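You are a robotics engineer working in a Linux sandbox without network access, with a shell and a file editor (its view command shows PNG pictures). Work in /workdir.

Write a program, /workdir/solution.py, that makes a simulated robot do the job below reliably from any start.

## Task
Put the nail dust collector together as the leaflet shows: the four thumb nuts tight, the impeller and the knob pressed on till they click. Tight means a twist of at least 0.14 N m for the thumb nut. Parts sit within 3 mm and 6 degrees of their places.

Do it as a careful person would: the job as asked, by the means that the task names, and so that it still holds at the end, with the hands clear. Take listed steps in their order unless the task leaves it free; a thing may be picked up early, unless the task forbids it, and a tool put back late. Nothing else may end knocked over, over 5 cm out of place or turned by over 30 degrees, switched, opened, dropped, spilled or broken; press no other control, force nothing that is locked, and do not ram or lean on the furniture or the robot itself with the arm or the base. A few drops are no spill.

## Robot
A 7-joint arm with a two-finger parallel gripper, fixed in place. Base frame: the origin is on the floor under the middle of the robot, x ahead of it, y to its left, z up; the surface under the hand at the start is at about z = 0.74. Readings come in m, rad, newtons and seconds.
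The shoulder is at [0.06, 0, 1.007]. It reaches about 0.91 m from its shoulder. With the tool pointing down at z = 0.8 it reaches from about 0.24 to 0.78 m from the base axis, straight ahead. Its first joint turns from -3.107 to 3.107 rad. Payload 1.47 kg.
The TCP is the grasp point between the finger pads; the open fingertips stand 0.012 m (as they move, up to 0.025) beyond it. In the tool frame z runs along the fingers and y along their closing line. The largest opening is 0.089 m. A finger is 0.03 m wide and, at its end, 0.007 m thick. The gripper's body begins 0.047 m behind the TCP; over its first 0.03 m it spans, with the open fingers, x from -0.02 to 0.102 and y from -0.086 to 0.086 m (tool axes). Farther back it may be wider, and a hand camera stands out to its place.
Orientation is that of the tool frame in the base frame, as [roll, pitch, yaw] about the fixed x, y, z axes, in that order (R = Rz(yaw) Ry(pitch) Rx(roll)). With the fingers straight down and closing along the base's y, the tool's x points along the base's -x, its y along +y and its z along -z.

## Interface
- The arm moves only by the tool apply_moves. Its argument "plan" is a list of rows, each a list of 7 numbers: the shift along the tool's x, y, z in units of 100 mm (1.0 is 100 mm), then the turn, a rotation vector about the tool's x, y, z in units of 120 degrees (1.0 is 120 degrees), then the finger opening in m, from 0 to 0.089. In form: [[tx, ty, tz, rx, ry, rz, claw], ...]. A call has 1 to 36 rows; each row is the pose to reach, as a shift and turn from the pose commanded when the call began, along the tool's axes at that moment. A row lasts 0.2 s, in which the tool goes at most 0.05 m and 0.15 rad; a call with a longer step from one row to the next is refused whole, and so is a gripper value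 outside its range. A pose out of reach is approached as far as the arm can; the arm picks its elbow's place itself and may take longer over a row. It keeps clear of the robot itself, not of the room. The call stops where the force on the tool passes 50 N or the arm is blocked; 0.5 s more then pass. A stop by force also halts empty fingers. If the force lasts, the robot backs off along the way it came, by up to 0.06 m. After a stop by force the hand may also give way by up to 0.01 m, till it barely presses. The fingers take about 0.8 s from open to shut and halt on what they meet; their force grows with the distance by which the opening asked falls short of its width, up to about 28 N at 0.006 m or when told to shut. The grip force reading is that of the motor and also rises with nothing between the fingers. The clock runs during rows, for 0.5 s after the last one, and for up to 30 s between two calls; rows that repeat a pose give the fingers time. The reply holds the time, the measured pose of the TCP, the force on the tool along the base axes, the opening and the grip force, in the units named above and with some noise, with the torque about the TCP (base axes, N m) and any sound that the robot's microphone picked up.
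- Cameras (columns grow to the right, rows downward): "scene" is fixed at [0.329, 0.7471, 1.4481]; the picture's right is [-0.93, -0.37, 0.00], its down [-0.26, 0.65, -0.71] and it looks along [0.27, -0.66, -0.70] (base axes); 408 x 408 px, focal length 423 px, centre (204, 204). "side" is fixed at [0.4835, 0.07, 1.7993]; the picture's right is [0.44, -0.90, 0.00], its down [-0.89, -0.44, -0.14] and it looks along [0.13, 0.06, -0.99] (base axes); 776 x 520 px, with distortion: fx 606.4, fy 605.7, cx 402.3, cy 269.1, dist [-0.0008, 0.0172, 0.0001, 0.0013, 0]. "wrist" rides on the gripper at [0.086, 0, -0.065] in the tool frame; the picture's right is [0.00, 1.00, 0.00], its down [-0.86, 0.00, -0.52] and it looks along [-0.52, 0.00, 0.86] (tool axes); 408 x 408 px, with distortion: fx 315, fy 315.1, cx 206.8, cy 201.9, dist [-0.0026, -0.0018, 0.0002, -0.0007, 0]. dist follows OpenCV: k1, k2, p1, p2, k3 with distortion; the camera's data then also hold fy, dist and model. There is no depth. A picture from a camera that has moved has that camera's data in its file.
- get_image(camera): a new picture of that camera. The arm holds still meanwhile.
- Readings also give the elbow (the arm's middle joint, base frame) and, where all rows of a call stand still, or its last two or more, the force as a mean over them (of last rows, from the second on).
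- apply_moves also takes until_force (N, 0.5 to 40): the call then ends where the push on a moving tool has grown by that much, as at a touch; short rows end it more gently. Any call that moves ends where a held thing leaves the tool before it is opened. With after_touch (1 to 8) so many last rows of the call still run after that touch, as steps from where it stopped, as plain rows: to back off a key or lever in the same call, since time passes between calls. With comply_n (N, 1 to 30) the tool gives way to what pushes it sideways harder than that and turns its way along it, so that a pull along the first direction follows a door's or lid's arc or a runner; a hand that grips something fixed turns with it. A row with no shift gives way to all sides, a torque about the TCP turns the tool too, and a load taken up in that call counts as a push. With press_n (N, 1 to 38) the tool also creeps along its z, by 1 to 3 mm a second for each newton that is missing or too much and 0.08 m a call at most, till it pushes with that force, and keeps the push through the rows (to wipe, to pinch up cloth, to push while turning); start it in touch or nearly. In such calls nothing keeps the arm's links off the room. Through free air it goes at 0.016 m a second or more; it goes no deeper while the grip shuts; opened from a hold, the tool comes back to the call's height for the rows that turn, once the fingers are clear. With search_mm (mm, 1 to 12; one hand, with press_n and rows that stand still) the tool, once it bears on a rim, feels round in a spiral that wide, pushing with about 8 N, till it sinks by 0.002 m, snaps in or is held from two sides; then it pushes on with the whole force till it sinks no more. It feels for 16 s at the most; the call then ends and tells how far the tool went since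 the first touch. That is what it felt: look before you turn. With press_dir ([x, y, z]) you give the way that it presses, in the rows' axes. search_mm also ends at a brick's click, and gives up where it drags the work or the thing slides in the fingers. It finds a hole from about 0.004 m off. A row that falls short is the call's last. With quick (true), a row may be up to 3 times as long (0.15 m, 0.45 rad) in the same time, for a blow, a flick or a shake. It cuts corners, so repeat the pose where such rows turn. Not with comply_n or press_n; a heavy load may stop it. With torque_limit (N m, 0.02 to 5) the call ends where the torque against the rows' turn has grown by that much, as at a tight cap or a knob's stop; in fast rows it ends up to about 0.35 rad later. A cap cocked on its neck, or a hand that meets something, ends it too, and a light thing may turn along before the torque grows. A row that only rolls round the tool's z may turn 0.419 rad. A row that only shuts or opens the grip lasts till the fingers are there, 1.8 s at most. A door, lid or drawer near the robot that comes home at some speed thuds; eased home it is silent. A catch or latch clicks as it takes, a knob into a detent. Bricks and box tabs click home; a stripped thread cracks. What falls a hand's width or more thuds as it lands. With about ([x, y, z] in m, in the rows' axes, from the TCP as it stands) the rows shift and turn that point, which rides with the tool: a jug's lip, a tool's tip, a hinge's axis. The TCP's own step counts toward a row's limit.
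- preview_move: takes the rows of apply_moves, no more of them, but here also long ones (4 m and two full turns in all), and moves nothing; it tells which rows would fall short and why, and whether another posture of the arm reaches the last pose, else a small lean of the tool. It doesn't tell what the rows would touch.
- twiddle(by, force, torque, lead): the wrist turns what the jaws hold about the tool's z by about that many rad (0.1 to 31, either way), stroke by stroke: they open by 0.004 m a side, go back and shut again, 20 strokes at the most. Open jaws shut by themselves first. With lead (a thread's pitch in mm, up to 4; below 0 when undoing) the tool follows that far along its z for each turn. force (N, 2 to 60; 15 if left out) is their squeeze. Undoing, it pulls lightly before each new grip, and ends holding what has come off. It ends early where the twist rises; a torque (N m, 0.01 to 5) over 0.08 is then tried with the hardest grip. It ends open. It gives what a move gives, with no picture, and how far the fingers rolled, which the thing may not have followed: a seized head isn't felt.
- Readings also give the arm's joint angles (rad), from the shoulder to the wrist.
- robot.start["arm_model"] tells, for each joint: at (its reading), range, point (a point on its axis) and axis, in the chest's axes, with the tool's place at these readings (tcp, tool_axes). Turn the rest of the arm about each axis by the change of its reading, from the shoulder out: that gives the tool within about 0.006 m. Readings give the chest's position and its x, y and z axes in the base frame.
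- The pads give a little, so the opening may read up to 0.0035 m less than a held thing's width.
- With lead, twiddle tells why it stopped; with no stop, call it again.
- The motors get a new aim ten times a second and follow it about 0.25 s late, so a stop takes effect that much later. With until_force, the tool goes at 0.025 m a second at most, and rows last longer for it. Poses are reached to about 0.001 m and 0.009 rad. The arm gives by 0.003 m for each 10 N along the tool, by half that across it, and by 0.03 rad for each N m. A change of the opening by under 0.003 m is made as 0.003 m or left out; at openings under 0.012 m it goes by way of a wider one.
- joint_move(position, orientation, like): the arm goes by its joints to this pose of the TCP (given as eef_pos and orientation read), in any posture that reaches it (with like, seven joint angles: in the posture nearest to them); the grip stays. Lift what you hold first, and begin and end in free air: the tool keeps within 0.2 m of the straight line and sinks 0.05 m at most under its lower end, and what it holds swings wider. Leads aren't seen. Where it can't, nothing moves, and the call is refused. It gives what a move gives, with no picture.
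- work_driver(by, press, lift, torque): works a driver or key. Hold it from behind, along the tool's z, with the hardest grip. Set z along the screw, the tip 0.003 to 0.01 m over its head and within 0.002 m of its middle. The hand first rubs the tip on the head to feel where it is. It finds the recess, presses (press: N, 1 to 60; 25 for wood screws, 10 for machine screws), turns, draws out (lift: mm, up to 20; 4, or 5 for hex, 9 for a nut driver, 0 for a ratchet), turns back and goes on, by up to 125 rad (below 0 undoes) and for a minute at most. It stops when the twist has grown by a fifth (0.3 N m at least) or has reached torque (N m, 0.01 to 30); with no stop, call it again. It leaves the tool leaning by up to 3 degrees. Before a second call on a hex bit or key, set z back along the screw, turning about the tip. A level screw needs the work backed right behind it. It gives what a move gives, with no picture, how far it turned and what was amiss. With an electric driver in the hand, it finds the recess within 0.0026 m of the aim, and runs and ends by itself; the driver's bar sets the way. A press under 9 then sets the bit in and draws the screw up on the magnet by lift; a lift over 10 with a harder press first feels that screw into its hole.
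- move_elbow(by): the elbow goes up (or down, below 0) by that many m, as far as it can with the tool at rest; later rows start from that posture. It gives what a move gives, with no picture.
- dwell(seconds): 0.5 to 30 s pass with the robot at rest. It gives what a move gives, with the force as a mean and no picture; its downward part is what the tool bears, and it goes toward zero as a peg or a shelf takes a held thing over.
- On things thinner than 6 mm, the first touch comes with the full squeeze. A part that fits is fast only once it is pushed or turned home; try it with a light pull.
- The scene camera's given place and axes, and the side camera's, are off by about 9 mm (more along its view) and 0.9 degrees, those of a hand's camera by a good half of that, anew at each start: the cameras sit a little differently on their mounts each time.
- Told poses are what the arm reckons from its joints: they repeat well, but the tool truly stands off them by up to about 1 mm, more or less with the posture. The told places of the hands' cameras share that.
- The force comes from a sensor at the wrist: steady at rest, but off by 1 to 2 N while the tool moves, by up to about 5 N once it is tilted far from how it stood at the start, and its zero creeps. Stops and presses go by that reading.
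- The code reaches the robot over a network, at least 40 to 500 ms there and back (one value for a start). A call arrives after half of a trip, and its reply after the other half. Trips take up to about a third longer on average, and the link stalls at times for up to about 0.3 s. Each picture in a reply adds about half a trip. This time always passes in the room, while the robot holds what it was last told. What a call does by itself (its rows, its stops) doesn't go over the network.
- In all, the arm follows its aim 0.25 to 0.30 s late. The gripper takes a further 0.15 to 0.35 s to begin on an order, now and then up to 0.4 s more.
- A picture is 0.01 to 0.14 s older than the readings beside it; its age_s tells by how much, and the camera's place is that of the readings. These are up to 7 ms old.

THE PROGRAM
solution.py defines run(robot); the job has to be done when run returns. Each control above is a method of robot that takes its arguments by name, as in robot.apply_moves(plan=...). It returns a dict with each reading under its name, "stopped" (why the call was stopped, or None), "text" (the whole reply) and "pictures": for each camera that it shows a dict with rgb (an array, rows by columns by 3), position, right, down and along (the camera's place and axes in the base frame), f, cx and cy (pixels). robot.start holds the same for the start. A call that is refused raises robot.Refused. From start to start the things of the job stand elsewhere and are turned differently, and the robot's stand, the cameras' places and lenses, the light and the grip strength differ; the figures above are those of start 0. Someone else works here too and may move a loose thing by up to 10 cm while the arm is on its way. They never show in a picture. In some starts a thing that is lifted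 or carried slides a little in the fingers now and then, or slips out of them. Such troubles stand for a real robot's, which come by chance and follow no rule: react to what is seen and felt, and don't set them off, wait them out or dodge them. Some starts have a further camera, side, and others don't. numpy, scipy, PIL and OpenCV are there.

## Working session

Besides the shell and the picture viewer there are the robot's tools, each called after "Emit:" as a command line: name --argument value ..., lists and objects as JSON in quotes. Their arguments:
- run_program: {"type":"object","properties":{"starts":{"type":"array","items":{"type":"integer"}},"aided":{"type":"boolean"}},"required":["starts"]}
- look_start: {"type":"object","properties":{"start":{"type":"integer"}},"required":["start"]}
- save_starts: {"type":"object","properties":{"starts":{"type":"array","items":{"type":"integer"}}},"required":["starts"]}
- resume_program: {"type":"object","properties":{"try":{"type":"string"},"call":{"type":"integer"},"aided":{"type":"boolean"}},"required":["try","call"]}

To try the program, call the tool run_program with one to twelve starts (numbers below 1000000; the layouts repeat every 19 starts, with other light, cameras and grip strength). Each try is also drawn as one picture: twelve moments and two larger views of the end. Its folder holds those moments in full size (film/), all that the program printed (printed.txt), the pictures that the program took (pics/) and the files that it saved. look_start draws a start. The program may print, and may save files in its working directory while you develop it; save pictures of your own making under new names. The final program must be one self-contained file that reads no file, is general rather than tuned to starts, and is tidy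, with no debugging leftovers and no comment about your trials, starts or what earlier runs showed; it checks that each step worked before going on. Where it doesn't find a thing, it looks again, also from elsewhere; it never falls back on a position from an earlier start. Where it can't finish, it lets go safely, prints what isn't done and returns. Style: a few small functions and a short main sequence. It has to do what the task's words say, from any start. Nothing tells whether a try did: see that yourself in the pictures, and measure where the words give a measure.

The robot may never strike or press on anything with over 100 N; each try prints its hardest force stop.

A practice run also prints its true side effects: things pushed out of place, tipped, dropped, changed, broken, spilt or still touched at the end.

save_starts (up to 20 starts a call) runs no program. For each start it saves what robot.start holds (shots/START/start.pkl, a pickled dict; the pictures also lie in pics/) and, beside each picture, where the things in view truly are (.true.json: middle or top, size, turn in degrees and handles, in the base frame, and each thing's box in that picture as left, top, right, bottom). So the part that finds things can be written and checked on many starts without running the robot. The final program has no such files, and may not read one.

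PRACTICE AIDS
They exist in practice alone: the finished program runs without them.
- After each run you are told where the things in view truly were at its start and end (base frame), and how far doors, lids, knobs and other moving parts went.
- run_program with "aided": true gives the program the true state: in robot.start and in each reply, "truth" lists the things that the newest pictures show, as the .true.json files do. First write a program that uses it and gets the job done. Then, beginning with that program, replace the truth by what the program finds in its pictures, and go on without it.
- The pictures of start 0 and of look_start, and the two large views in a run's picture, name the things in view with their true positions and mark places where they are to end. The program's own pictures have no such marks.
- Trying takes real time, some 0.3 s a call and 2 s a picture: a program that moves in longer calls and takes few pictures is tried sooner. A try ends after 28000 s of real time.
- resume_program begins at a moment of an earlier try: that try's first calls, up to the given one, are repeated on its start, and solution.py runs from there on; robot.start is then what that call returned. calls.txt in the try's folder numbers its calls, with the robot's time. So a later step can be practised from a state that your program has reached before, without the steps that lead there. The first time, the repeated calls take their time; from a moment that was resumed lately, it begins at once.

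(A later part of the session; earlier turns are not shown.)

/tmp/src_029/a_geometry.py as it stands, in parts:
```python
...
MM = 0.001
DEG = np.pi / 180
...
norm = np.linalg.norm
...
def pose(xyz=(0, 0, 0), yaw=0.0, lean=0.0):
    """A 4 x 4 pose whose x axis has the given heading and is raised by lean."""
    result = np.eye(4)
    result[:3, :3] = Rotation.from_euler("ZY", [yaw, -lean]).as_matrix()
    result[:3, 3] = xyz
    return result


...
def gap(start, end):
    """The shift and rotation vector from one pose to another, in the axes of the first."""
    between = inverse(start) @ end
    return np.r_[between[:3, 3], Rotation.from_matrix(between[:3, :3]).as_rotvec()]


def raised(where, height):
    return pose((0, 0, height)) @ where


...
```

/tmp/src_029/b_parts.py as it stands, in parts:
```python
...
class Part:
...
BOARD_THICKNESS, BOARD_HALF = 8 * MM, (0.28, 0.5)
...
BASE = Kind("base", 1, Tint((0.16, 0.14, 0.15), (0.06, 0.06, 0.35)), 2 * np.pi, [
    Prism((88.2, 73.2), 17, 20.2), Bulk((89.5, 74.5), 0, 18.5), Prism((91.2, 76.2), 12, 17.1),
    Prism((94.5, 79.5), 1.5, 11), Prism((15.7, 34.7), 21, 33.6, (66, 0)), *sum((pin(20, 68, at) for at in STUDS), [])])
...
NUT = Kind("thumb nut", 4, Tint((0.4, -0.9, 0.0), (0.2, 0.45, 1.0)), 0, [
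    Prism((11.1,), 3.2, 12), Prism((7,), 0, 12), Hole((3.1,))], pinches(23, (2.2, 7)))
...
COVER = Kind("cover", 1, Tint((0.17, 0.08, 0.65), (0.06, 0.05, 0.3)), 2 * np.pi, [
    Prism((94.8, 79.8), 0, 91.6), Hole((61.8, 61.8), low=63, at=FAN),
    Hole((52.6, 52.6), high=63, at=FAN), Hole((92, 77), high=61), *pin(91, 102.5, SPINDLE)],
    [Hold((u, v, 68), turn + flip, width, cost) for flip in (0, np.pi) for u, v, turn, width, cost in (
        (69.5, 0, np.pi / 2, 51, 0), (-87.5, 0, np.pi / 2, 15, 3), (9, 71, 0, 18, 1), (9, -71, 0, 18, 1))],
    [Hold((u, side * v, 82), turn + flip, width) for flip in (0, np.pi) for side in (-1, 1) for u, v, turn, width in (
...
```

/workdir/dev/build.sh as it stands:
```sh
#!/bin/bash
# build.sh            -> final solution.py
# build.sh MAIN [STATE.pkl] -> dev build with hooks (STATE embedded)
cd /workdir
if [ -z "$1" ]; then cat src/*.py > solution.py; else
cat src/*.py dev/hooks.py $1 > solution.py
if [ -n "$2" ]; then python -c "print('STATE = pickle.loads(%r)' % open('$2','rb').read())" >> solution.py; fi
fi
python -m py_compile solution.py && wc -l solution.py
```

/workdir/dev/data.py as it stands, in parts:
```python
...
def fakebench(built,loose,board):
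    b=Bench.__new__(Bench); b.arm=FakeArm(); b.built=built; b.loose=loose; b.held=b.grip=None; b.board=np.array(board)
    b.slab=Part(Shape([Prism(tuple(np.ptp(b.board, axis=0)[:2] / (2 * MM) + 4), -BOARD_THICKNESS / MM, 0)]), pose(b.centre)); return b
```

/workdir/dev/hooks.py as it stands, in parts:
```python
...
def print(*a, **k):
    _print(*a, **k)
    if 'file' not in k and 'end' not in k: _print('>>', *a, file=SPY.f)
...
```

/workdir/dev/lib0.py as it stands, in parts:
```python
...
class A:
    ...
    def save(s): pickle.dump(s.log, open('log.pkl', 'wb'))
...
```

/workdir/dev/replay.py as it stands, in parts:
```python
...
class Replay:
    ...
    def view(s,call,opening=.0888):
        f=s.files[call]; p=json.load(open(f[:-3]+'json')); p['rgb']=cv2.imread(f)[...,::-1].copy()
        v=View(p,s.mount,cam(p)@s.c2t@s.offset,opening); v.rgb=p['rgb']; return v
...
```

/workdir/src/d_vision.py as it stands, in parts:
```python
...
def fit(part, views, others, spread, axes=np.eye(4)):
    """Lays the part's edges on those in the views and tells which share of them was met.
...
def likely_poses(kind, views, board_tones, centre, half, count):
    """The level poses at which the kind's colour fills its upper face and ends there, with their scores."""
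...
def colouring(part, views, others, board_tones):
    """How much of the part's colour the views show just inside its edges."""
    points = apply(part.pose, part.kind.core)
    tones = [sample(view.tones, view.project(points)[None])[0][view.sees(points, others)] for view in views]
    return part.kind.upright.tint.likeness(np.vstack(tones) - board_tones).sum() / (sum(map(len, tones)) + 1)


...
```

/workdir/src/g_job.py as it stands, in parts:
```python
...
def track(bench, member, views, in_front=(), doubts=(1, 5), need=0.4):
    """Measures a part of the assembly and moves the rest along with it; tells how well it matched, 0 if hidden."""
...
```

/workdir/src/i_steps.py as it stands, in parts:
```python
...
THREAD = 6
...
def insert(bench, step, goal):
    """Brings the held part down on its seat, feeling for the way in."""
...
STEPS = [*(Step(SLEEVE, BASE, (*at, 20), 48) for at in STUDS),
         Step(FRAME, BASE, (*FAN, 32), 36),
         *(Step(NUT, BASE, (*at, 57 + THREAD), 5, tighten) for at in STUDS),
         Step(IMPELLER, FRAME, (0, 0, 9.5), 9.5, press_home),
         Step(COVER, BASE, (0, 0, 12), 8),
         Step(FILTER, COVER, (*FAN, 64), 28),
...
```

```bash
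cd /workdir; cat > /tmp/r9.py <<'EOF'
import sys; sys.path.insert(0,'/workdir/dev')
from replay import *
for n,(x,y,t),sets in ((400,(.617,.3015,-89.2),((392,394,396),(398,400,402),(404,406,408),(3,5,7))),(402,(.7186,.2032,-91),((381,383,385),(444,446,448),(3,5,7),(58,60,62)))):
    R=Replay(f'029_start{n}'); z=R.board[0,2]; true=pose((x,y,z),t*DEG)
    for cs in sets:
        views=[R.view(c) for c in cs]; out=''
        for col,where in likely_poses(BASE,views,R.tones,R.board.mean(0),BOARD_HALF,4):
            p=Part(BASE,where); s=fit(p,views,[],(3,3,.7,1.5,1.5,3)); o=gap(true,p.pose)
            out+=f'\n     col {col:.2f} fit {s:.2f} score {s+col/2:.2f} colouring {colouring(p,views,[],R.tones):.2f} off {(o[:3]/MM).round(0)} {o[5]/DEG:.0f}'
        print(n,cs,out,flush=True)
EOF
timeout 560 python /tmp/r9.py 2>&1 | head -44
```

```text
400 (392, 394, 396) 
     col 0.62 fit 0.17 score 0.48 colouring 0.72 off [-423.   73.    0.] 90
     col 0.62 fit 0.18 score 0.49 colouring 0.66 off [-413. -175.    0.] -1
     col 0.62 fit 0.07 score 0.38 colouring 0.53 off [-407.   61.    0.] -1
     col 0.60 fit 0.04 score 0.34 colouring 0.60 off [412. -65.   0.] 178
400 (398, 400, 402) 
     col 0.65 fit 0.31 score 0.63 colouring 0.84 off [-429.  -18.   -0.] 89
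     col 0.65 fit 0.18 score 0.50 colouring 0.49 off [-414. -192.    0.] -1
     col 0.63 fit 0.30 score 0.61 colouring 0.81 off [-431. -169.   -0.] -91
     col 0.63 fit 0.29 score 0.60 colouring 0.80 off [-431. -169.   -0.] 89
400 (404, 406, 408) 
     col 0.63 fit 0.17 score 0.49 colouring 0.63 off [-427.   81.    0.] 95
     col 0.59 fit 0.03 score 0.32 colouring 0.62 off [413. -54.  -0.] 180
     col 0.59 fit 0.07 score 0.36 colouring 0.57 off [-409.   63.   -0.] 1
     col 0.58 fit 0.21 score 0.51 colouring 0.84 off [440. -55.   0.] -1
400 (3, 5, 7) 
     col 0.73 fit 0.74 score 1.11 colouring 0.67 off [-2.  1. -0.] -1
     col 0.70 fit 0.34 score 0.69 colouring 0.41 off [-22. -14.   0.] -91
     col 0.66 fit 0.38 score 0.71 colouring 0.54 off [-39.   2.   0.] 179
     col 0.63 fit 0.38 score 0.70 colouring 0.32 off [-22.   7.  -0.] 90
402 (381, 383, 385) 
     col 0.60 fit 0.09 score 0.39 colouring 0.60 off [ 415. -103.   -0.] -178
     col 0.59 fit 0.16 score 0.46 colouring 0.70 off [-426.   63.    0.] 92
     col 0.59 fit 0.07 score 0.37 colouring 0.63 off [-410.   41.   -0.] 5
     col 0.59 fit 0.25 score 0.54 colouring 0.80 off [ 445. -102.    0.] 1
402 (444, 446, 448) 
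     col 0.61 fit 0.16 score 0.47 colouring 0.71 off [-426.   63.    0.] 92
     col 0.61 fit 0.08 score 0.39 colouring 0.64 off [-412.   41.    0.] 5
     col 0.61 fit 0.17 score 0.48 colouring 0.67 off [-406. -190.   -0.] 1
     col 0.61 fit 0.01 score 0.31 colouring 0.62 off [ 414. -107.   -0.] -179
402 (3, 5, 7) 
     col 0.71 fit 0.82 score 1.18 colouring 0.67 off [-1.  0.  0.] 1
     col 0.69 fit 0.39 score 0.73 colouring 0.44 off [-20. -15.   0.] -89
     col 0.64 fit 0.38 score 0.70 colouring 0.51 off [-40.  -0.  -0.] -179
     col 0.63 fit 0.38 score 0.70 colouring 0.37 off [-20.   5.   1.] 91
402 (58, 60, 62) 
     col 0.68 fit 0.80 score 1.14 colouring 0.67 off [-1.  0.  1.] 1
     col 0.66 fit 0.39 score 0.72 colouring 0.52 off [-16. -15.  -0.] -89
     col 0.61 fit 0.11 score 0.42 colouring 0.64 off [ 416. -101.   -0.] -180
     col 0.61 fit 0.35 score 0.65 colouring 0.52 off [-40.  -0.   0.] -179
```

```bash
cd /workdir; cat > /tmp/r10.py <<'EOF'
import sys; sys.path.insert(0,'/workdir/dev')
from replay import *
def assembly(base,n):
    P=[Part(BASE,base)]
    for st in STEPS[:n]:
        c=next(p for p in P if p.kind is st.carrier)
        P.append(Part(st.kind,raised(c.pose@pose(np.multiply(st.seat,MM)),-THREAD*MM*(st.kind is NUT))))
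    return P
R=Replay('029_start400'); true=pose((.617,.3015,R.board[0,2]),-89.2*DEG); v=R.view(388,.024)
sets=[[R.view(c) for c in cs] for cs in ((392,394,396),(398,400,402),(404,406,408))]
new=int(sys.argv[1]); rng=np.random.default_rng(3); out=[]
for k in range(30):
    b=fakebench(assembly(true@pose((*rng.normal(0,MM,2),0),rng.normal(0,.4*DEG)),10),[],R.board); base=b.built[0]
    part=Part(COVER,base.pose@pose((0,0,.012))); s=track(b,base,[v],[part]*new); e=(base.pose-true)[:2,3]/MM; txt=f'{norm(e):.0f}'
    if norm(e)>2.5 or k<6:
        for views in sets: track(b,base,views,doubts=(2,6,15),need=.6 if new else .4)
        txt+=f'->{((base.pose-true)[:2,3]/MM).round(0)}'
    out.append(txt)
print('new' if new else 'old',' '.join(out))
EOF
(timeout 560 python /tmp/r10.py 0 > /tmp/o1.txt 2>&1 &); timeout 560 python /tmp/r10.py 1 2>&1 | tail -3; sleep 15; tail -3 /tmp/o1.txt
```

```text
new 2->[-2. -1.] 0->[0. 0.] 1->[-0.  1.] 5->[-0.  5.] 0->[-0.  0.] 0->[0. 0.] 0 0 0 0 0 0 1 0 0 0 0 0 0 1 1 0 0 0 0 0 0 0 0 1
```

```bash
sleep 30; cat /tmp/o1.txt | tail -3
```

```text
old 4->[-4. -1.] 2->[ 0. -0.] 3->[ 0. -1.] 3->[ 0. -5.] 1->[ 0. -0.] 1->[ 0. -0.] 1 1 1 1 1 1 5->[4. 4.] 1 1 1 1 1 1 5->[4. 5.] 3->[1. 0.] 4->[-4. -1.] 1 1 1 1 1 1 1 1
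```

```bash
cd /workdir; dev/build.sh; diff dev/plain_029.py solution.py | grep '^[<>]' | cut -c1-140 | head -30; python -c "import solution; print('import ok')"; awk 'length>125' solution.py | wc -l; cp solution.py dev/plain_030.py; rm -rf /tmp/src_030; cp -r src /tmp/src_030
```

```text
1457 solution.py
<     if anchor and track(bench, anchor, views, (2, 6, 15)) > 0.6:
>     if anchor and track(bench, anchor, views, doubts=(2, 6, 15), need=0.6) > 0.6:
< def track(bench, member, views, doubts=(1, 5)):
> def track(bench, member, views, in_front=(), doubts=(1, 5), need=0.4):
<     hiding, best, where = bench.others(member) + ([bench.held] if bench.held else []), -1.0, member.pose
>     hiding, best, where = [*bench.others(member), *in_front], -1.0, member.pose
<     if best > 0.4:
>     if best > need:
> TOLERANCE = 3 * MM
<         if 0 < track(bench, carrier, [view]) < need:
>         if 0 < track(bench, carrier, [view], [bench.held]) < need:
<     track(bench, bench.member(step.carrier), [view])
>     track(bench, bench.member(step.carrier), [view], [part])
<     if share < 0.5 or max(norm(off[:2]), abs(off[2])) > 2.5 * MM or tilt(part.pose) > 2 * DEG:
>     if share < 0.5 or max(norm(off[:2]), abs(off[2])) > TOLERANCE or tilt(part.pose) > 2 * DEG:
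<         if part.kind is step.kind and norm(off[:2]) < 3 * MM and -(THREAD + 3) * MM < off[2] < 2.5 * MM:
>         if part.kind is step.kind and norm(off[:2]) < TOLERANCE and -THREAD * MM - TOLERANCE < off[2] < TOLERANCE:
import ok
0
```

Emit:
run_program --starts '[507,508,509,510,511,512,513,514,515,516,517,518]' --aided false

```text
start 507: the program ran to its end; ended at 1351 s after 409 calls; force stops 0; side effects: none; picture: runs/032_start507/film.png
truly, at the start (base frame, m): damper sleeve middle [0.581, 0.113, 0.754], turned -94.0 degrees; damper sleeve middle [0.588, 0.192, 0.754], turned -90.0 degrees; damper sleeve middle [0.553, 0.199, 0.754], turned 162.0 degrees; damper sleeve middle [0.596, 0.078, 0.754], turned -141.0 degrees; fan frame middle [0.568, 0.435, 0.76], turned 116.0 degrees; collector cover middle [0.728, 0.387, 0.799], turned -90.0 degrees; pleated filter middle [0.738, -0.083, 0.758], turned -90.0 degrees; intake grille middle [0.573, -0.109, 0.758], turned -22.0 degrees; thumb nut middle [0.533, 0.237, 0.754], turned -90.0 degrees; thumb nut middle [0.628, 0.019, 0.754], turned 48.0 degrees; thumb nut middle [0.682, 0.031, 0.754], turned 83.0 degrees; thumb nut middle [0.539, 0.12, 0.754], turned -10.0 degrees; impeller middle [0.543, 0.307, 0.761], turned -90.0 degrees; speed knob middle [0.532, 0.012, 0.756], turned -34.0 degrees; collector work board middle [0.653, 0.152, 0.744], turned -90.0 degrees; collector base middle [0.718, 0.152, 0.782], turned -90.0 degrees
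truly, at the end (base frame, m): damper sleeve middle [0.755, 0.13, 0.774], turned -78.0 degrees; damper sleeve middle [0.753, 0.213, 0.774], turned -29.0 degrees; damper sleeve middle [0.67, 0.211, 0.774], turned 148.0 degrees; damper sleeve middle [0.672, 0.129, 0.774], turned -155.0 degrees; fan frame middle [0.713, 0.171, 0.792], turned 91.0 degrees; collector cover middle [0.712, 0.152, 0.811], turned -90.0 degrees; pleated filter middle [0.713, 0.17, 0.834], turned -90.0 degrees; intake grille middle [0.713, 0.171, 0.854], turned -90.0 degrees; thumb nut middle [0.671, 0.211, 0.811], turned -145.0 degrees; thumb nut middle [0.672, 0.129, 0.811], turned 51.0 degrees; thumb nut middle [0.753, 0.212, 0.811], turned 2.0 degrees; thumb nut middle [0.754, 0.13, 0.811], turned 87.0 degrees; impeller middle [0.712, 0.171, 0.802], turned -119.0 degrees; speed knob middle [0.683, 0.082, 0.862], turned -34.0 degrees; collector work board middle [0.654, 0.152, 0.744], turned -90.0 degrees; collector base middle [0.713, 0.153, 0.782], turned -89.0 degrees
Setback: the thumb nut was not gripped.
The dust collector is put together.

start 508: the program ran to its end; ended at 1364 s after 415 calls; force stops 0; side effects: none; picture: runs/032_start508/film.png
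truly, at the start (base frame, m): damper sleeve middle [0.609, 0.284, 0.754], turned -101.0 degrees; damper sleeve middle [0.588, 0.242, 0.754], turned -90.0 degrees; damper sleeve middle [0.588, 0.197, 0.754], turned -90.0 degrees; damper sleeve middle [0.588, 0.152, 0.754], turned -90.0 degrees; fan frame middle [0.557, 0.488, 0.76], turned 32.0 degrees; collector cover middle [0.74, 0.508, 0.799], turned 98.0 degrees; pleated filter middle [0.723, -0.021, 0.758], turned -152.0 degrees; intake grille middle [0.535, -0.024, 0.758], turned 117.0 degrees; thumb nut middle [0.612, 0.332, 0.754], turned -105.0 degrees; thumb nut middle [0.533, 0.242, 0.754], turned -90.0 degrees; thumb nut middle [0.533, 0.197, 0.754], turned -90.0 degrees; thumb nut middle [0.561, 0.091, 0.754], turned -16.0 degrees; impeller middle [0.543, 0.357, 0.761], turned -90.0 degrees; speed knob middle [0.675, 0.329, 0.756], turned 74.0 degrees; collector work board middle [0.653, 0.202, 0.744], turned -90.0 degrees; collector base middle [0.718, 0.202, 0.782], turned -90.0 degrees
truly, at the end (base frame, m): damper sleeve middle [0.762, 0.26, 0.774], turned -88.0 degrees; damper sleeve middle [0.679, 0.263, 0.774], turned -89.0 degrees; damper sleeve middle [0.677, 0.181, 0.774], turned -151.0 degrees; damper sleeve middle [0.759, 0.179, 0.774], turned -4.0 degrees; fan frame middle [0.72, 0.22, 0.792], turned -2.0 degrees; collector cover middle [0.718, 0.202, 0.811], turned -92.0 degrees; pleated filter middle [0.719, 0.22, 0.834], turned -92.0 degrees; intake grille middle [0.719, 0.22, 0.854], turned 88.0 degrees; thumb nut middle [0.762, 0.26, 0.811], turned -77.0 degrees; thumb nut middle [0.68, 0.263, 0.811], turned -115.0 degrees; thumb nut middle [0.677, 0.181, 0.811], turned -144.0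 degrees; thumb nut middle [0.759, 0.178, 0.811], turned -124.0 degrees; impeller middle [0.72, 0.22, 0.802], turned -105.0 degrees; speed knob middle [0.686, 0.133, 0.862], turned -3.0 degrees; collector work board middle [0.654, 0.202, 0.744], turned -90.0 degrees; collector base middle [0.719, 0.203, 0.782], turned -92.0 degrees
Setback: the impeller is not where it was.
The dust collector is put together.

start 509: the program ran to its end; ended at 1327 s after 394 calls; force stops 0; side effects: none; picture: runs/032_start509/film.png
truly, at the start (base frame, m): damper sleeve middle [0.588, 0.237, 0.754], turned -90.0 degrees; damper sleeve middle [0.588, 0.192, 0.754], turned -90.0 degrees; damper sleeve middle [0.588, 0.147, 0.754], turned -90.0 degrees; damper sleeve middle [0.588, 0.102, 0.754], turned -90.0 degrees; fan frame middle [0.538, 0.488, 0.76], turned 135.0 degrees; collector cover middle [0.724, 0.426, 0.799], turned 3.0 degrees; pleated filter middle [0.73, -0.059, 0.758], turned -2.0 degrees; intake grille middle [0.547, -0.069, 0.758], turned 114.0 degrees; thumb nut middle [0.67, 0.286, 0.754], turned 144.0 degrees; thumb nut middle [0.612, 0.291, 0.754], turned -146.0 degrees; thumb nut middle [0.548, 0.196, 0.754], turned 18.0 degrees; thumb nut middle [0.533, 0.102, 0.754], turned -90.0 degrees; impeller middle [0.543, 0.307, 0.761], turned -90.0 degrees; speed knob middle [0.553, 0.056, 0.756], turned 92.0 degrees; collector work board middle [0.653, 0.152, 0.744], turned -90.0 degrees; collector base middle [0.718, 0.152, 0.782], turned -90.0 degrees
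truly, at the end (base frame, m): damper sleeve middle [0.67, 0.212, 0.774], turned -105.0 degrees; damper sleeve middle [0.752, 0.211, 0.774], turned -30.0 degrees; damper sleeve middle [0.67, 0.13, 0.774], turned -149.0 degrees; damper sleeve middle [0.752, 0.129, 0.774], turned 16.0 degrees; fan frame middle [0.712, 0.171, 0.792], turned 90.0 degrees; collector cover middle [0.711, 0.153, 0.811], turned -91.0 degrees; pleated filter middle [0.711, 0.171, 0.834], turned 89.0 degrees; intake grille middle [0.712, 0.17, 0.854], turned 89.0 degrees; thumb nut middle [0.752, 0.212, 0.811], turned -132.0 degrees; thumb nut middle [0.752, 0.13, 0.811], turned -154.0 degrees; thumb nut middle [0.67, 0.13, 0.811], turned 6.0 degrees; thumb nut middle [0.67, 0.212, 0.811], turned -97.0 degrees; impeller middle [0.712, 0.171, 0.802], turned -134.0 degrees; speed knob middle [0.68, 0.083, 0.862], turned 137.0 degrees; collector work board middle [0.654, 0.153, 0.744], turned -90.0 degrees; collector base middle [0.711, 0.153, 0.782], turned -90.0 degrees
The dust collector is put together.

start 510: the program ran to its end; ended at 1391 s after 377 calls; force stops 0; side effects: none; picture: runs/032_start510/film.png
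truly, at the start (base frame, m): damper sleeve middle [0.612, 0.189, 0.754], turned 125.0 degrees; damper sleeve middle [0.588, 0.142, 0.754], turned -90.0 degrees; damper sleeve middle [0.588, 0.097, 0.754], turned -90.0 degrees; damper sleeve middle [0.549, 0.062, 0.754], turned -121.0 degrees; fan frame middle [0.546, 0.44, 0.76], turned -61.0 degrees; collector cover middle [0.728, 0.337, 0.799], turned -90.0 degrees; pleated filter middle [0.738, -0.133, 0.758], turned -90.0 degrees; intake grille middle [0.535, -0.2, 0.758], turned -174.0 degrees; thumb nut middle [0.533, 0.187, 0.754], turned -90.0 degrees; thumb nut middle [0.533, 0.142, 0.754], turned -90.0 degrees; thumb nut middle [0.566, -0.056, 0.754], turned 48.0 degrees; thumb nut middle [0.594, -0.004, 0.754], turned -60.0 degrees; impeller middle [0.543, 0.257, 0.761], turned -90.0 degrees; speed knob middle [0.658, -0.04, 0.756], turned -125.0 degrees; collector work board middle [0.653, 0.102, 0.744], turned -90.0 degrees; collector base middle [0.718, 0.102, 0.782], turned -90.0 degrees
truly, at the end (base frame, m): damper sleeve middle [0.761, 0.161, 0.774], turned 141.0 degrees; damper sleeve middle [0.761, 0.079, 0.774], turned -60.0 degrees; damper sleeve middle [0.679, 0.078, 0.774], turned -148.0 degrees; damper sleeve middle [0.679, 0.161, 0.774], turned -106.0 degrees; fan frame middle [0.72, 0.12, 0.792], turned -90.0 degrees; collector cover middle [0.72, 0.101, 0.811], turned -90.0 degrees; pleated filter middle [0.72, 0.119, 0.834], turned -90.0 degrees; intake grille middle [0.72, 0.119, 0.854], turned -90.0 degrees; thumb nut middle [0.679, 0.16, 0.811], turned -139.0 degrees; thumb nut middle [0.761, 0.161, 0.811], turned 158.0 degrees; thumb nut middle [0.761, 0.079, 0.811], turned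 35.0 degrees; thumb nut middle [0.679, 0.078, 0.811], turned -66.0 degrees; impeller middle [0.72, 0.12, 0.802], turned -119.0 degrees; speed knob middle [0.689, 0.031, 0.862], turned -37.0 degrees; collector work board middle [0.655, 0.102, 0.744], turned -90.0 degrees; collector base middle [0.72, 0.102, 0.782], turned -90.0 degrees
The dust collector is put together.

start 511: the program ran to its end; ended at 1344 s after 387 calls; force stops 0; side effects: none; picture: runs/032_start511/film.png
truly, at the start (base frame, m): damper sleeve middle [0.588, 0.237, 0.754], turned -90.0 degrees; damper sleeve middle [0.568, 0.202, 0.754], turned -114.0 degrees; damper sleeve middle [0.584, 0.133, 0.754], turned 75.0 degrees; damper sleeve middle [0.589, 0.071, 0.754], turned 15.0 degrees; fan frame middle [0.565, 0.484, 0.76], turned -173.0 degrees; collector cover middle [0.728, 0.387, 0.799], turned -90.0 degrees; pleated filter middle [0.698, -0.092, 0.758], turned -93.0 degrees; intake grille middle [0.53, -0.12, 0.758], turned -107.0 degrees; thumb nut middle [0.533, 0.237, 0.754], turned -90.0 degrees; thumb nut middle [0.65, 0.008, 0.754], turned -166.0 degrees; thumb nut middle [0.533, 0.147, 0.754], turned -90.0 degrees; thumb nut middle [0.533, 0.102, 0.754], turned -90.0 degrees; impeller middle [0.543, 0.307, 0.761], turned -90.0 degrees; speed knob middle [0.59, 0.0, 0.756], turned -97.0 degrees; collector work board middle [0.653, 0.152, 0.744], turned -90.0 degrees; collector base middle [0.718, 0.152, 0.782], turned -90.0 degrees
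truly, at the end (base frame, m): damper sleeve middle [0.76, 0.214, 0.774], turned -165.0 degrees; damper sleeve middle [0.677, 0.214, 0.774], turned -115.0 degrees; damper sleeve middle [0.678, 0.132, 0.774], turned 15.0 degrees; damper sleeve middle [0.76, 0.132, 0.774], turned 119.0 degrees; fan frame middle [0.719, 0.174, 0.792], turned 180.0 degrees; collector cover middle [0.718, 0.155, 0.811], turned -91.0 degrees; pleated filter middle [0.719, 0.174, 0.834], turned -90.0 degrees; intake grille middle [0.718, 0.173, 0.854], turned -90.0 degrees; thumb nut middle [0.76, 0.214, 0.811], turned -10.0 degrees; thumb nut middle [0.678, 0.132, 0.811], turned -175.0 degrees; thumb nut middle [0.76, 0.132, 0.811], turned 156.0 degrees; thumb nut middle [0.678, 0.214, 0.811], turned -100.0 degrees; impeller middle [0.719, 0.174, 0.802], turned -115.0 degrees; speed knob middle [0.688, 0.085, 0.862], turned -82.0 degrees; collector work board middle [0.655, 0.153, 0.744], turned -90.0 degrees; collector base middle [0.719, 0.155, 0.782], turned -90.0 degrees
The dust collector is put together.

start 512: the program ran to its end; ended at 1529 s after 452 calls; force stops 0; side effects: none; picture: runs/032_start512/film.png
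truly, at the start (base frame, m): damper sleeve middle [0.517, 0.388, 0.754], turned 93.0 degrees; damper sleeve middle [0.468, 0.367, 0.754], turned 20.0 degrees; damper sleeve middle [0.488, 0.297, 0.754], turned -90.0 degrees; damper sleeve middle [0.488, 0.252, 0.754], turned -90.0 degrees; fan frame middle [0.459, 0.649, 0.76], turned -75.0 degrees; collector cover middle [0.628, 0.537, 0.799], turned -90.0 degrees; pleated filter middle [0.638, 0.067, 0.758], turned -90.0 degrees; intake grille middle [0.473, 0.067, 0.758], turned -90.0 degrees; thumb nut middle [0.433, 0.387, 0.754], turned -90.0 degrees; thumb nut middle [0.433, 0.342, 0.754], turned -90.0 degrees; thumb nut middle [0.592, 0.172, 0.754], turned -168.0 degrees; thumb nut middle [0.441, 0.218, 0.754], turned -149.0 degrees; impeller middle [0.443, 0.457, 0.761], turned -90.0 degrees; speed knob middle [0.493, 0.161, 0.756], turned 42.0 degrees; collector work board middle [0.553, 0.302, 0.744], turned -90.0 degrees; collector base middle [0.618, 0.302, 0.782], turned -90.0 degrees
truly, at the end (base frame, m): damper sleeve middle [0.661, 0.363, 0.774], turned 121.0 degrees; damper sleeve middle [0.579, 0.363, 0.774], turned 51.0 degrees; damper sleeve middle [0.58, 0.28, 0.774], turned -35.0 degrees; damper sleeve middle [0.661, 0.28, 0.774], turned -95.0 degrees; fan frame middle [0.619, 0.321, 0.792], turned -180.0 degrees; collector cover middle [0.619, 0.303, 0.811], turned -90.0 degrees; pleated filter middle [0.619, 0.321, 0.834], turned -90.0 degrees; intake grille middle [0.62, 0.321, 0.854], turned -90.0 degrees; thumb nut middle [0.579, 0.362, 0.811], turned -130.0 degrees; thumb nut middle [0.661, 0.28, 0.811], turned -127.0 degrees; thumb nut middle [0.661, 0.362, 0.811], turned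 -143.0 degrees; thumb nut middle [0.579, 0.28, 0.811], turned -143.0 degrees; impeller middle [0.619, 0.321, 0.802], turned -105.0 degrees; speed knob middle [0.59, 0.233, 0.862], turned 72.0 degrees; collector work board middle [0.555, 0.303, 0.744], turned -90.0 degrees; collector base middle [0.62, 0.303, 0.782], turned -90.0 degrees
Setback: the sleeve has slipped out.
Setback: the thumb nut was not gripped.
Setback: the arm was stopped: stopped in row 18: the held thing left the tool; the commanded pose is now the measured one.
The dust collector is put together.

start 513: the program ran to its end; ended at 1266 s after 382 calls; force stops 1, the hardest at 50 N; side effects: none; picture: runs/032_start513/film.png
truly, at the start (base frame, m): damper sleeve middle [0.581, 0.196, 0.754], turned -84.0 degrees; damper sleeve middle [0.588, 0.142, 0.754], turned -90.0 degrees; damper sleeve middle [0.588, 0.097, 0.754], turned -90.0 degrees; damper sleeve middle [0.588, 0.052, 0.754], turned -90.0 degrees; fan frame middle [0.545, 0.429, 0.76], turned -11.0 degrees; collector cover middle [0.722, 0.35, 0.799], turned -100.0 degrees; pleated filter middle [0.728, -0.123, 0.758], turned -90.0 degrees; intake grille middle [0.556, -0.105, 0.758], turned -114.0 degrees; thumb nut middle [0.533, 0.187, 0.754], turned -90.0 degrees; thumb nut middle [0.533, 0.142, 0.754], turned -90.0 degrees; thumb nut middle [0.533, 0.097, 0.754], turned -90.0 degrees; thumb nut middle [0.533, 0.052, 0.754], turned -90.0 degrees; impeller middle [0.543, 0.257, 0.761], turned -90.0 degrees; speed knob middle [0.534, 0.007, 0.756], turned 2.0 degrees
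truly, at the end (base frame, m): damper sleeve middle [0.67, 0.16, 0.774], turned -37.0 degrees; damper sleeve middle [0.754, 0.162, 0.774], turned 1.0 degrees; damper sleeve middle [0.672, 0.078, 0.774], turned -149.0 degrees; damper sleeve middle [0.754, 0.079, 0.774], turned -44.0 degrees; fan frame middle [0.712, 0.119, 0.792], turned 1.0 degrees; collector cover middle [0.713, 0.102, 0.811], turned -89.0 degrees; pleated filter middle [0.714, 0.119, 0.834], turned -89.0 degrees; intake grille middle [0.714, 0.12, 0.854], turned -90.0 degrees; thumb nut middle [0.671, 0.16, 0.811], turned -145.0 degrees; thumb nut middle [0.753, 0.161, 0.811], turned 159.0 degrees; thumb nut middle [0.672, 0.078, 0.811], turned -158.0 degrees; thumb nut middle [0.754, 0.079, 0.811], turned -159.0 degrees; impeller middle [0.712, 0.119, 0.802], turned -134.0 degrees; speed knob middle [0.684, 0.032, 0.862], turned 33.0 degrees; collector work board middle [0.654, 0.102, 0.744], turned -90.0 degrees; collector base middle [0.713, 0.102, 0.782], turned -89.0 degrees
The dust collector is put together.

start 514: the program ran to its end; ended at 1494 s after 440 calls; force stops 0; side effects: none; picture: runs/032_start514/film.png
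truly, at the start (base frame, m): damper sleeve middle [0.45, 0.386, 0.754], turned 121.0 degrees; damper sleeve middle [0.488, 0.342, 0.754], turned -90.0 degrees; damper sleeve middle [0.488, 0.297, 0.754], turned -90.0 degrees; damper sleeve middle [0.488, 0.252, 0.754], turned -90.0 degrees; fan frame middle [0.435, 0.6, 0.76], turned -95.0 degrees; collector cover middle [0.626, 0.62, 0.799], turned -7.0 degrees; pleated filter middle [0.681, 0.069, 0.758], turned 109.0 degrees; intake grille middle [0.472, 0.055, 0.758], turned -111.0 degrees; thumb nut middle [0.542, 0.461, 0.754], turned 160.0 degrees; thumb nut middle [0.551, 0.163, 0.754], turned 156.0 degrees; thumb nut middle [0.446, 0.343, 0.754], turned -154.0 degrees; thumb nut middle [0.591, 0.46, 0.754], turned 67.0 degrees; impeller middle [0.443, 0.457, 0.761], turned -90.0 degrees; speed knob middle [0.458, 0.187, 0.756], turned -90.0 degrees
truly, at the end (base frame, m): damper sleeve middle [0.578, 0.362, 0.774], turned 74.0 degrees; damper sleeve middle [0.66, 0.362, 0.774], turned 31.0 degrees; damper sleeve middle [0.578, 0.279, 0.774], turned -45.0 degrees; damper sleeve middle [0.661, 0.279, 0.774], turned -76.0 degrees; fan frame middle [0.62, 0.321, 0.792], turned -90.0 degrees; collector cover middle [0.619, 0.302, 0.811], turned -90.0 degrees; pleated filter middle [0.619, 0.319, 0.834], turned 90.0 degrees; intake grille middle [0.619, 0.319, 0.854], turned -90.0 degrees; thumb nut middle [0.66, 0.279, 0.811], turned 168.0 degrees; thumb nut middle [0.578, 0.279, 0.811], turned 154.0 degrees; thumb nut middle [0.579, 0.361, 0.811], turned -160.0 degrees; thumb nut middle [0.661, 0.361, 0.811], turned 60.0 degrees; impeller middle [0.619, 0.321, 0.802], turned -106.0 degrees; speed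 knob middle [0.588, 0.232, 0.862], turned -46.0 degrees; collector work board middle [0.554, 0.302, 0.744], turned -90.0 degrees; collector base middle [0.619, 0.302, 0.782], turned -90.0 degrees
Setback: the arm was stopped: stopped in row 16: the held thing left the tool; the commanded pose is now the measured one.
Setback: the thumb nut was not gripped.
The dust collector is put together.

start 515: the program ran to its end; ended at 1561 s after 478 calls; force stops 0; side effects: none; picture: runs/032_start515/film.png
truly, at the start (base frame, m): damper sleeve middle [0.631, 0.374, 0.754], turned 79.0 degrees; damper sleeve middle [0.638, 0.342, 0.754], turned -90.0 degrees; damper sleeve middle [0.642, 0.208, 0.754], turned -87.0 degrees; damper sleeve middle [0.638, 0.252, 0.754], turned -90.0 degrees; fan frame middle [0.614, 0.622, 0.76], turned -48.0 degrees; collector cover middle [0.778, 0.537, 0.799], turned -90.0 degrees; pleated filter middle [0.761, 0.072, 0.758], turned 118.0 degrees; intake grille middle [0.575, 0.057, 0.758], turned -5.0 degrees; thumb nut middle [0.583, 0.387, 0.754], turned -90.0 degrees; thumb nut middle [0.583, 0.342, 0.754], turned -90.0 degrees; thumb nut middle [0.583, 0.297, 0.754], turned -90.0 degrees; thumb nut middle [0.587, 0.159, 0.754], turned 123.0 degrees; impeller middle [0.593, 0.457, 0.761], turned -90.0 degrees; speed knob middle [0.632, 0.162, 0.756], turned -134.0 degrees; collector work board middle [0.703, 0.302, 0.744], turned -90.0 degrees
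truly, at the end (base frame, m): damper sleeve middle [0.802, 0.358, 0.774], turned 20.0 degrees; damper sleeve middle [0.719, 0.276, 0.774], turned -57.0 degrees; damper sleeve middle [0.72, 0.358, 0.774], turned -150.0 degrees; damper sleeve middle [0.801, 0.275, 0.774], turned -151.0 degrees; fan frame middle [0.761, 0.317, 0.792], turned -90.0 degrees; collector cover middle [0.761, 0.299, 0.811], turned -91.0 degrees; pleated filter middle [0.76, 0.317, 0.834], turned 89.0 degrees; intake grille middle [0.761, 0.316, 0.854], turned -91.0 degrees; thumb nut middle [0.801, 0.275, 0.811], turned 168.0 degrees; thumb nut middle [0.802, 0.357, 0.811], turned -178.0 degrees; thumb nut middle [0.719, 0.276, 0.811], turned -154.0 degrees; thumb nut middle [0.72, 0.358, 0.811], turned 3.0 degrees; impeller middle [0.761, 0.317, 0.802], turned -60.0 degrees; speed knob middle [0.73, 0.23, 0.862], turned 150.0 degrees; collector work board middle [0.703, 0.302, 0.744], turned -90.0 degrees; collector base middle [0.761, 0.299, 0.782], turned -91.0 degrees
Setback: the sleeve was not gripped.
The dust collector is put together.

start 516: the program ran to its end; ended at 1397 s after 403 calls; force stops 0; side effects: none; picture: runs/032_start516/film.png
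truly, at the start (base frame, m): damper sleeve middle [0.588, 0.287, 0.754], turned -90.0 degrees; damper sleeve middle [0.588, 0.242, 0.754], turned -90.0 degrees; damper sleeve middle [0.588, 0.186, 0.754], turned -134.0 degrees; damper sleeve middle [0.574, 0.143, 0.754], turned -155.0 degrees; fan frame middle [0.54, 0.551, 0.76], turned 94.0 degrees; collector cover middle [0.743, 0.523, 0.798], turned 180.0 degrees; pleated filter middle [0.759, -0.059, 0.758], turned -176.0 degrees; intake grille middle [0.561, -0.06, 0.758], turned 78.0 degrees; thumb nut middle [0.533, 0.287, 0.754], turned -90.0 degrees; thumb nut middle [0.533, 0.242, 0.754], turned -90.0 degrees; thumb nut middle [0.554, 0.053, 0.754], turned -67.0 degrees; thumb nut middle [0.611, 0.067, 0.754], turned -4.0 degrees; impeller middle [0.71, 0.367, 0.761], turned -140.0 degrees; speed knob middle [0.751, 0.066, 0.756], turned -144.0 degrees
truly, at the end (base frame, m): damper sleeve middle [0.676, 0.262, 0.774], turned -90.0 degrees; damper sleeve middle [0.758, 0.261, 0.774], turned -30.0 degrees; damper sleeve middle [0.676, 0.18, 0.774], turned 149.0 degrees; damper sleeve middle [0.758, 0.18, 0.774], turned 128.0 degrees; fan frame middle [0.717, 0.221, 0.792], turned 89.0 degrees; collector cover middle [0.716, 0.202, 0.811], turned -90.0 degrees; pleated filter middle [0.716, 0.219, 0.834], turned -90.0 degrees; intake grille middle [0.717, 0.219, 0.854], turned 90.0 degrees; thumb nut middle [0.676, 0.262, 0.811], turned -100.0 degrees; thumb nut middle [0.758, 0.262, 0.811], turned -32.0 degrees; thumb nut middle [0.757, 0.18, 0.811], turned 179.0 degrees; thumb nut middle [0.675, 0.18, 0.811], turned 2.0 degrees; impeller middle [0.717, 0.221, 0.802], turned -155.0 degrees; speed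 knob middle [0.685, 0.132, 0.862], turned -38.0 degrees; collector work board middle [0.655, 0.202, 0.744], turned -90.0 degrees; collector base middle [0.717, 0.203, 0.782], turned -90.0 degrees
The dust collector is put together.

start 517: the program ran to its end; ended at 1299 s after 390 calls; force stops 0; side effects: none; picture: runs/032_start517/film.png
truly, at the start (base frame, m): damper sleeve middle [0.538, 0.237, 0.754], turned -90.0 degrees; damper sleeve middle [0.538, 0.192, 0.754], turned -90.0 degrees; damper sleeve middle [0.549, 0.063, 0.754], turned -134.0 degrees; damper sleeve middle [0.538, 0.102, 0.754], turned -90.0 degrees; fan frame middle [0.48, 0.475, 0.76], turned 73.0 degrees; collector cover middle [0.678, 0.387, 0.799], turned -90.0 degrees; pleated filter middle [0.688, -0.083, 0.758], turned -90.0 degrees; intake grille middle [0.518, -0.068, 0.758], turned 6.0 degrees; thumb nut middle [0.561, 0.317, 0.754], turned -35.0 degrees; thumb nut middle [0.483, 0.192, 0.754], turned -90.0 degrees; thumb nut middle [0.483, 0.147, 0.754], turned -90.0 degrees; thumb nut middle [0.483, 0.102, 0.754], turned -90.0 degrees; impeller middle [0.493, 0.307, 0.761], turned -90.0 degrees; speed knob middle [0.508, 0.037, 0.756], turned -90.0 degrees
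truly, at the end (base frame, m): damper sleeve middle [0.627, 0.212, 0.774], turned -75.0 degrees; damper sleeve middle [0.71, 0.211, 0.774], turned -90.0 degrees; damper sleeve middle [0.709, 0.129, 0.774], turned -90.0 degrees; damper sleeve middle [0.627, 0.129, 0.774], turned -149.0 degrees; fan frame middle [0.668, 0.171, 0.792], turned 0.0 degrees; collector cover middle [0.667, 0.153, 0.811], turned -91.0 degrees; pleated filter middle [0.667, 0.17, 0.834], turned -91.0 degrees; intake grille middle [0.667, 0.17, 0.854], turned 89.0 degrees; thumb nut middle [0.709, 0.211, 0.811], turned 138.0 degrees; thumb nut middle [0.627, 0.212, 0.811], turned -116.0 degrees; thumb nut middle [0.626, 0.13, 0.811], turned -140.0 degrees; thumb nut middle [0.708, 0.129, 0.811], turned -96.0 degrees; impeller middle [0.668, 0.17, 0.802], turned -120.0 degrees; speed knob middle [0.637, 0.083, 0.862], turned -61.0 degrees; collector work board middle [0.605, 0.152, 0.744], turned -90.0 degrees; collector base middle [0.668, 0.152, 0.782], turned -90.0 degrees
The dust collector is put together.

start 518: the program ran to its end; ended at 1733 s after 478 calls; force stops 0; side effects: none; picture: runs/032_start518/film.png
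truly, at the start (base frame, m): damper sleeve middle [0.588, 0.287, 0.754], turned -90.0 degrees; damper sleeve middle [0.588, 0.242, 0.754], turned -90.0 degrees; damper sleeve middle [0.588, 0.197, 0.754], turned -90.0 degrees; damper sleeve middle [0.588, 0.152, 0.754], turned -90.0 degrees; fan frame middle [0.549, 0.546, 0.76], turned 89.0 degrees; collector cover middle [0.72, 0.42, 0.799], turned 79.0 degrees; pleated filter middle [0.76, -0.045, 0.758], turned -42.0 degrees; intake grille middle [0.577, -0.058, 0.758], turned -14.0 degrees; thumb nut middle [0.533, 0.287, 0.754], turned -90.0 degrees; thumb nut middle [0.533, 0.242, 0.754], turned -90.0 degrees; thumb nut middle [0.606, 0.07, 0.754], turned 141.0 degrees; thumb nut middle [0.531, 0.176, 0.754], turned -90.0 degrees; impeller middle [0.543, 0.357, 0.761], turned -90.0 degrees; speed knob middle [0.558, 0.087, 0.756], turned -90.0 degrees
truly, at the end (base frame, m): damper sleeve middle [0.671, 0.261, 0.774], turned -60.0 degrees; damper sleeve middle [0.754, 0.261, 0.774], turned 0.0 degrees; damper sleeve middle [0.671, 0.178, 0.774], turned -150.0 degrees; damper sleeve middle [0.753, 0.178, 0.774], turned -165.0 degrees; fan frame middle [0.712, 0.22, 0.792], turned 90.0 degrees; collector cover middle [0.712, 0.201, 0.811], turned -90.0 degrees; pleated filter middle [0.712, 0.218, 0.834], turned -90.0 degrees; intake grille middle [0.712, 0.218, 0.854], turned -90.0 degrees; thumb nut middle [0.671, 0.261, 0.811], turned -128.0 degrees; thumb nut middle [0.753, 0.261, 0.811], turned -34.0 degrees; thumb nut middle [0.671, 0.179, 0.811], turned 132.0 degrees; thumb nut middle [0.753, 0.179, 0.811], turned 138.0 degrees; impeller middle [0.712, 0.219, 0.802], turned -132.0 degrees;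 speed knob middle [0.682, 0.131, 0.862], turned -71.0 degrees; collector work board middle [0.652, 0.202, 0.744], turned -90.0 degrees; collector base middle [0.712, 0.202, 0.782], turned -90.0 degrees
Setback: the arm was stopped: stopped in row 4: the held thing left the tool; the commanded pose is now the measured one.
Setback: the arm was stopped: stopped in row 9: the held thing left the tool; the commanded pose is now the measured one.
The dust collector is put together.
```

```bash
cd /workdir; cmp solution.py dev/plain_030.py && cmp solution.py runs/032_start518/solution.py && echo "solution.py is the version just run"
python - <<'EOF'
src=open('/tmp/chk.py').read()
R={
507:dict(b=(713,153,-89),s=[(755,130,774),(753,213,774),(670,211,774),(672,129,774)],f=(713,171,792,91),c=(712,152,811,-90),l=(713,170,834,-90),g=(713,171,854,-90),n=[(671,211,811),(672,129,811),(753,212,811),(754,130,811)],i=(712,171,802),k=(683,82,862)),
508:dict(b=(719,203,-92),s=[(762,260,774),(679,263,774),(677,181,774),(759,179,774)],f=(720,220,792,-2),c=(718,202,811,-92),l=(719,220,834,-92),g=(719,220,854,88),n=[(762,260,811),(680,263,811),(677,181,811),(759,178,811)],i=(720,220,802),k=(686,133,862)),
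509:dict(b=(711,153,-90),s=[(670,212,774),(752,211,774),(670,130,774),(752,129,774)],f=(712,171,792,90),c=(711,153,811,-91),l=(711,171,834,89),g=(712,170,854,89),n=[(752,212,811),(752,130,811),(670,130,811),(670,212,811)],i=(712,171,802),k=(680,83,862)),
510:dict(b=(720,102,-90),s=[(761,161,774),(761,79,774),(679,78,774),(679,161,774)],f=(720,120,792,-90),c=(720,101,811,-90),l=(720,119,834,-90),g=(720,119,854,-90),n=[(679,160,811),(761,161,811),(761,79,811),(679,78,811)],i=(720,120,802),k=(689,31,862)),
511:dict(b=(719,155,-90),s=[(760,214,774),(677,214,774),(678,132,774),(760,132,774)],f=(719,174,792,180),c=(718,155,811,-91),l=(719,174,834,-90),g=(718,173,854,-90),n=[(760,214,811),(678,132,811),(760,132,811),(678,214,811)],i=(719,174,802),k=(688,85,862)),
512:dict(b=(620,303,-90),s=[(661,363,774),(579,363,774),(580,280,774),(661,280,774)],f=(619,321,792,-180),c=(619,303,811,-90),l=(619,321,834,-90),g=(620,321,854,-90),n=[(579,362,811),(661,280,811),(661,362,811),(579,280,811)],i=(619,321,802),k=(590,233,862)),
513:dict(b=(713,102,-89),s=[(670,160,774),(754,162,774),(672,78,774),(754,79,774)],f=(712,119,792,1),c=(713,102,811,-89),l=(714,119,834,-89),g=(714,120,854,-90),n=[(671,160,811),(753,161,811),(672,78,811),(754,79,811)],i=(712,119,802),k=(684,32,862)),
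514:dict(b=(619,302,-90),s=[(578,362,774),(660,362,774),(578,279,774),(661,279,774)],f=(620,321,792,-90),c=(619,302,811,-90),l=(619,319,834,90),g=(619,319,854,-90),n=[(660,279,811),(578,279,811),(579,361,811),(661,361,811)],i=(619,321,802),k=(588,232,862)),
515:dict(b=(761,299,-91),s=[(802,358,774),(719,276,774),(720,358,774),(801,275,774)],f=(761,317,792,-90),c=(761,299,811,-91),l=(760,317,834,89),g=(761,316,854,-91),n=[(801,275,811),(802,357,811),(719,276,811),(720,358,811)],i=(761,317,802),k=(730,230,862)),
516:dict(b=(717,203,-90),s=[(676,262,774),(758,261,774),(676,180,774),(758,180,774)],f=(717,221,792,89),c=(716,202,811,-90),l=(716,219,834,-90),g=(717,219,854,90),n=[(676,262,811),(758,262,811),(757,180,811),(675,180,811)],i=(717,221,802),k=(685,132,862)),
517:dict(b=(668,152,-90),s=[(627,212,774),(710,211,774),(709,129,774),(627,129,774)],f=(668,171,792,0),c=(667,153,811,-91),l=(667,170,834,-91),g=(667,170,854,89),n=[(709,211,811),(627,212,811),(626,130,811),(708,129,811)],i=(668,170,802),k=(637,83,862)),
518:dict(b=(712,202,-90),s=[(671,261,774),(754,261,774),(671,178,774),(753,178,774)],f=(712,220,792,90),c=(712,201,811,-90),l=(712,218,834,-90),g=(712,218,854,-90),n=[(671,261,811),(753,261,811),(671,179,811),(753,179,811)],i=(712,219,802),k=(682,131,862)),
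}
import numpy as np
exec(src[src.index('ST='):])
B0={507:(718,152),508:(718,202),509:(718,152),510:(718,102),511:(718,152),512:(618,302),513:(718,102),514:(618,302),515:(768,302),516:(718,202),517:(668,152),518:(718,202)}
print('base shifts',[round(float(np.hypot(R[s]['b'][0]-B0[s][0],R[s]['b'][1]-B0[s][1])),1) for s in R])
EOF
rm -f v/a.png; python - <<'EOF'
from PIL import Image, ImageDraw
import glob
out=Image.new('RGB',(6*260,2*390))
for k,s in enumerate(range(507,519)):
    im=Image.open(sorted(glob.glob(f'/workdir/runs/032_start{s}/film/*.png'))[-1]).convert('RGB'); w,h=im.size
    im=im.crop(((w-h)//2,0,(w+h)//2,h)).resize((390,390)).crop((40,0,300,390)); ImageDraw.Draw(im).text((4,4),str(s),fill=(255,255,0)); out.paste(im,(k%6*260,k//6*390))
out.save('/workdir/v/a.png')
EOF
tail -14 runs/032_start513/calls.txt; grep -v "apply_moves$\|get_image$\|joint_move$" runs/032_start513/calls.txt | head -3
```

```text
solution.py is the version just run
507 s0.9 n1.0 f0.3 c1.4 l1.0 g0.3 i0.7 k1.3 max 1.4 mm turn 1 deg
508 s1.1 n0.8 f1.1 c1.4 l1.2 g1.2 i1.1 k1.2 max 1.4 mm turn 0 deg
509 s1.3 n0.4 f1.0 c0.0 l0.0 g1.4 i1.0 k1.0 max 1.4 mm turn 1 deg
510 s0.8 n1.3 f0.0 c1.0 l1.0 g1.0 i0.0 k1.4 max 1.4 mm turn 0 deg
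511 s0.8 n0.4 f1.0 c1.0 l1.0 g1.0 i1.0 k1.0 max 1.0 mm turn 1 deg
512 s1.3 n0.4 f1.0 c1.0 l1.0 g0.0 i1.0 k0.0 max 1.3 mm turn 0 deg
513 s0.9 n1.0 f1.2 c0.0 l1.6 g1.3 i1.2 k0.6 max 1.6 mm turn 1 deg
514 s0.8 n1.3 f1.4 c0.0 l1.0 g1.0 i1.0 k1.0 max 1.4 mm turn 0 deg
515 s1.4 n1.4 f0.3 c0.0 l1.3 g1.0 i0.3 k0.5 max 1.4 mm turn 1 deg
516 s1.3 n1.3 f0.0 c1.4 l2.2 g2.0 i0.0 k2.2 max 2.2 mm turn 1 deg
517 s0.8 n1.5 f1.0 c1.4 l1.0 g1.0 i0.0 k1.4 max 1.5 mm turn 1 deg
518 s0.8 n0.4 f0.0 c1.0 l2.0 g2.0 i1.0 k1.0 max 2.0 mm turn 0 deg
base shifts [5.1, 1.4, 7.1, 2.0, 3.2, 2.2, 5.0, 1.0, 7.6, 1.4, 0.0, 6.0]
369 1238.6 s apply_moves
370 1238.8 s get_image
371 1244.0 s apply_moves
372 1245.4 s apply_moves
373 1247.7 s apply_moves
374 1247.8 s get_image
375 1249.7 s apply_moves
376 1251.0 s apply_moves
377 1251.9 s apply_moves
378 1254.4 s apply_moves
379 1257.1 s apply_moves
380 1260.6 s apply_moves
381 1261.8 s apply_moves
382 1265.8 s apply_moves
```

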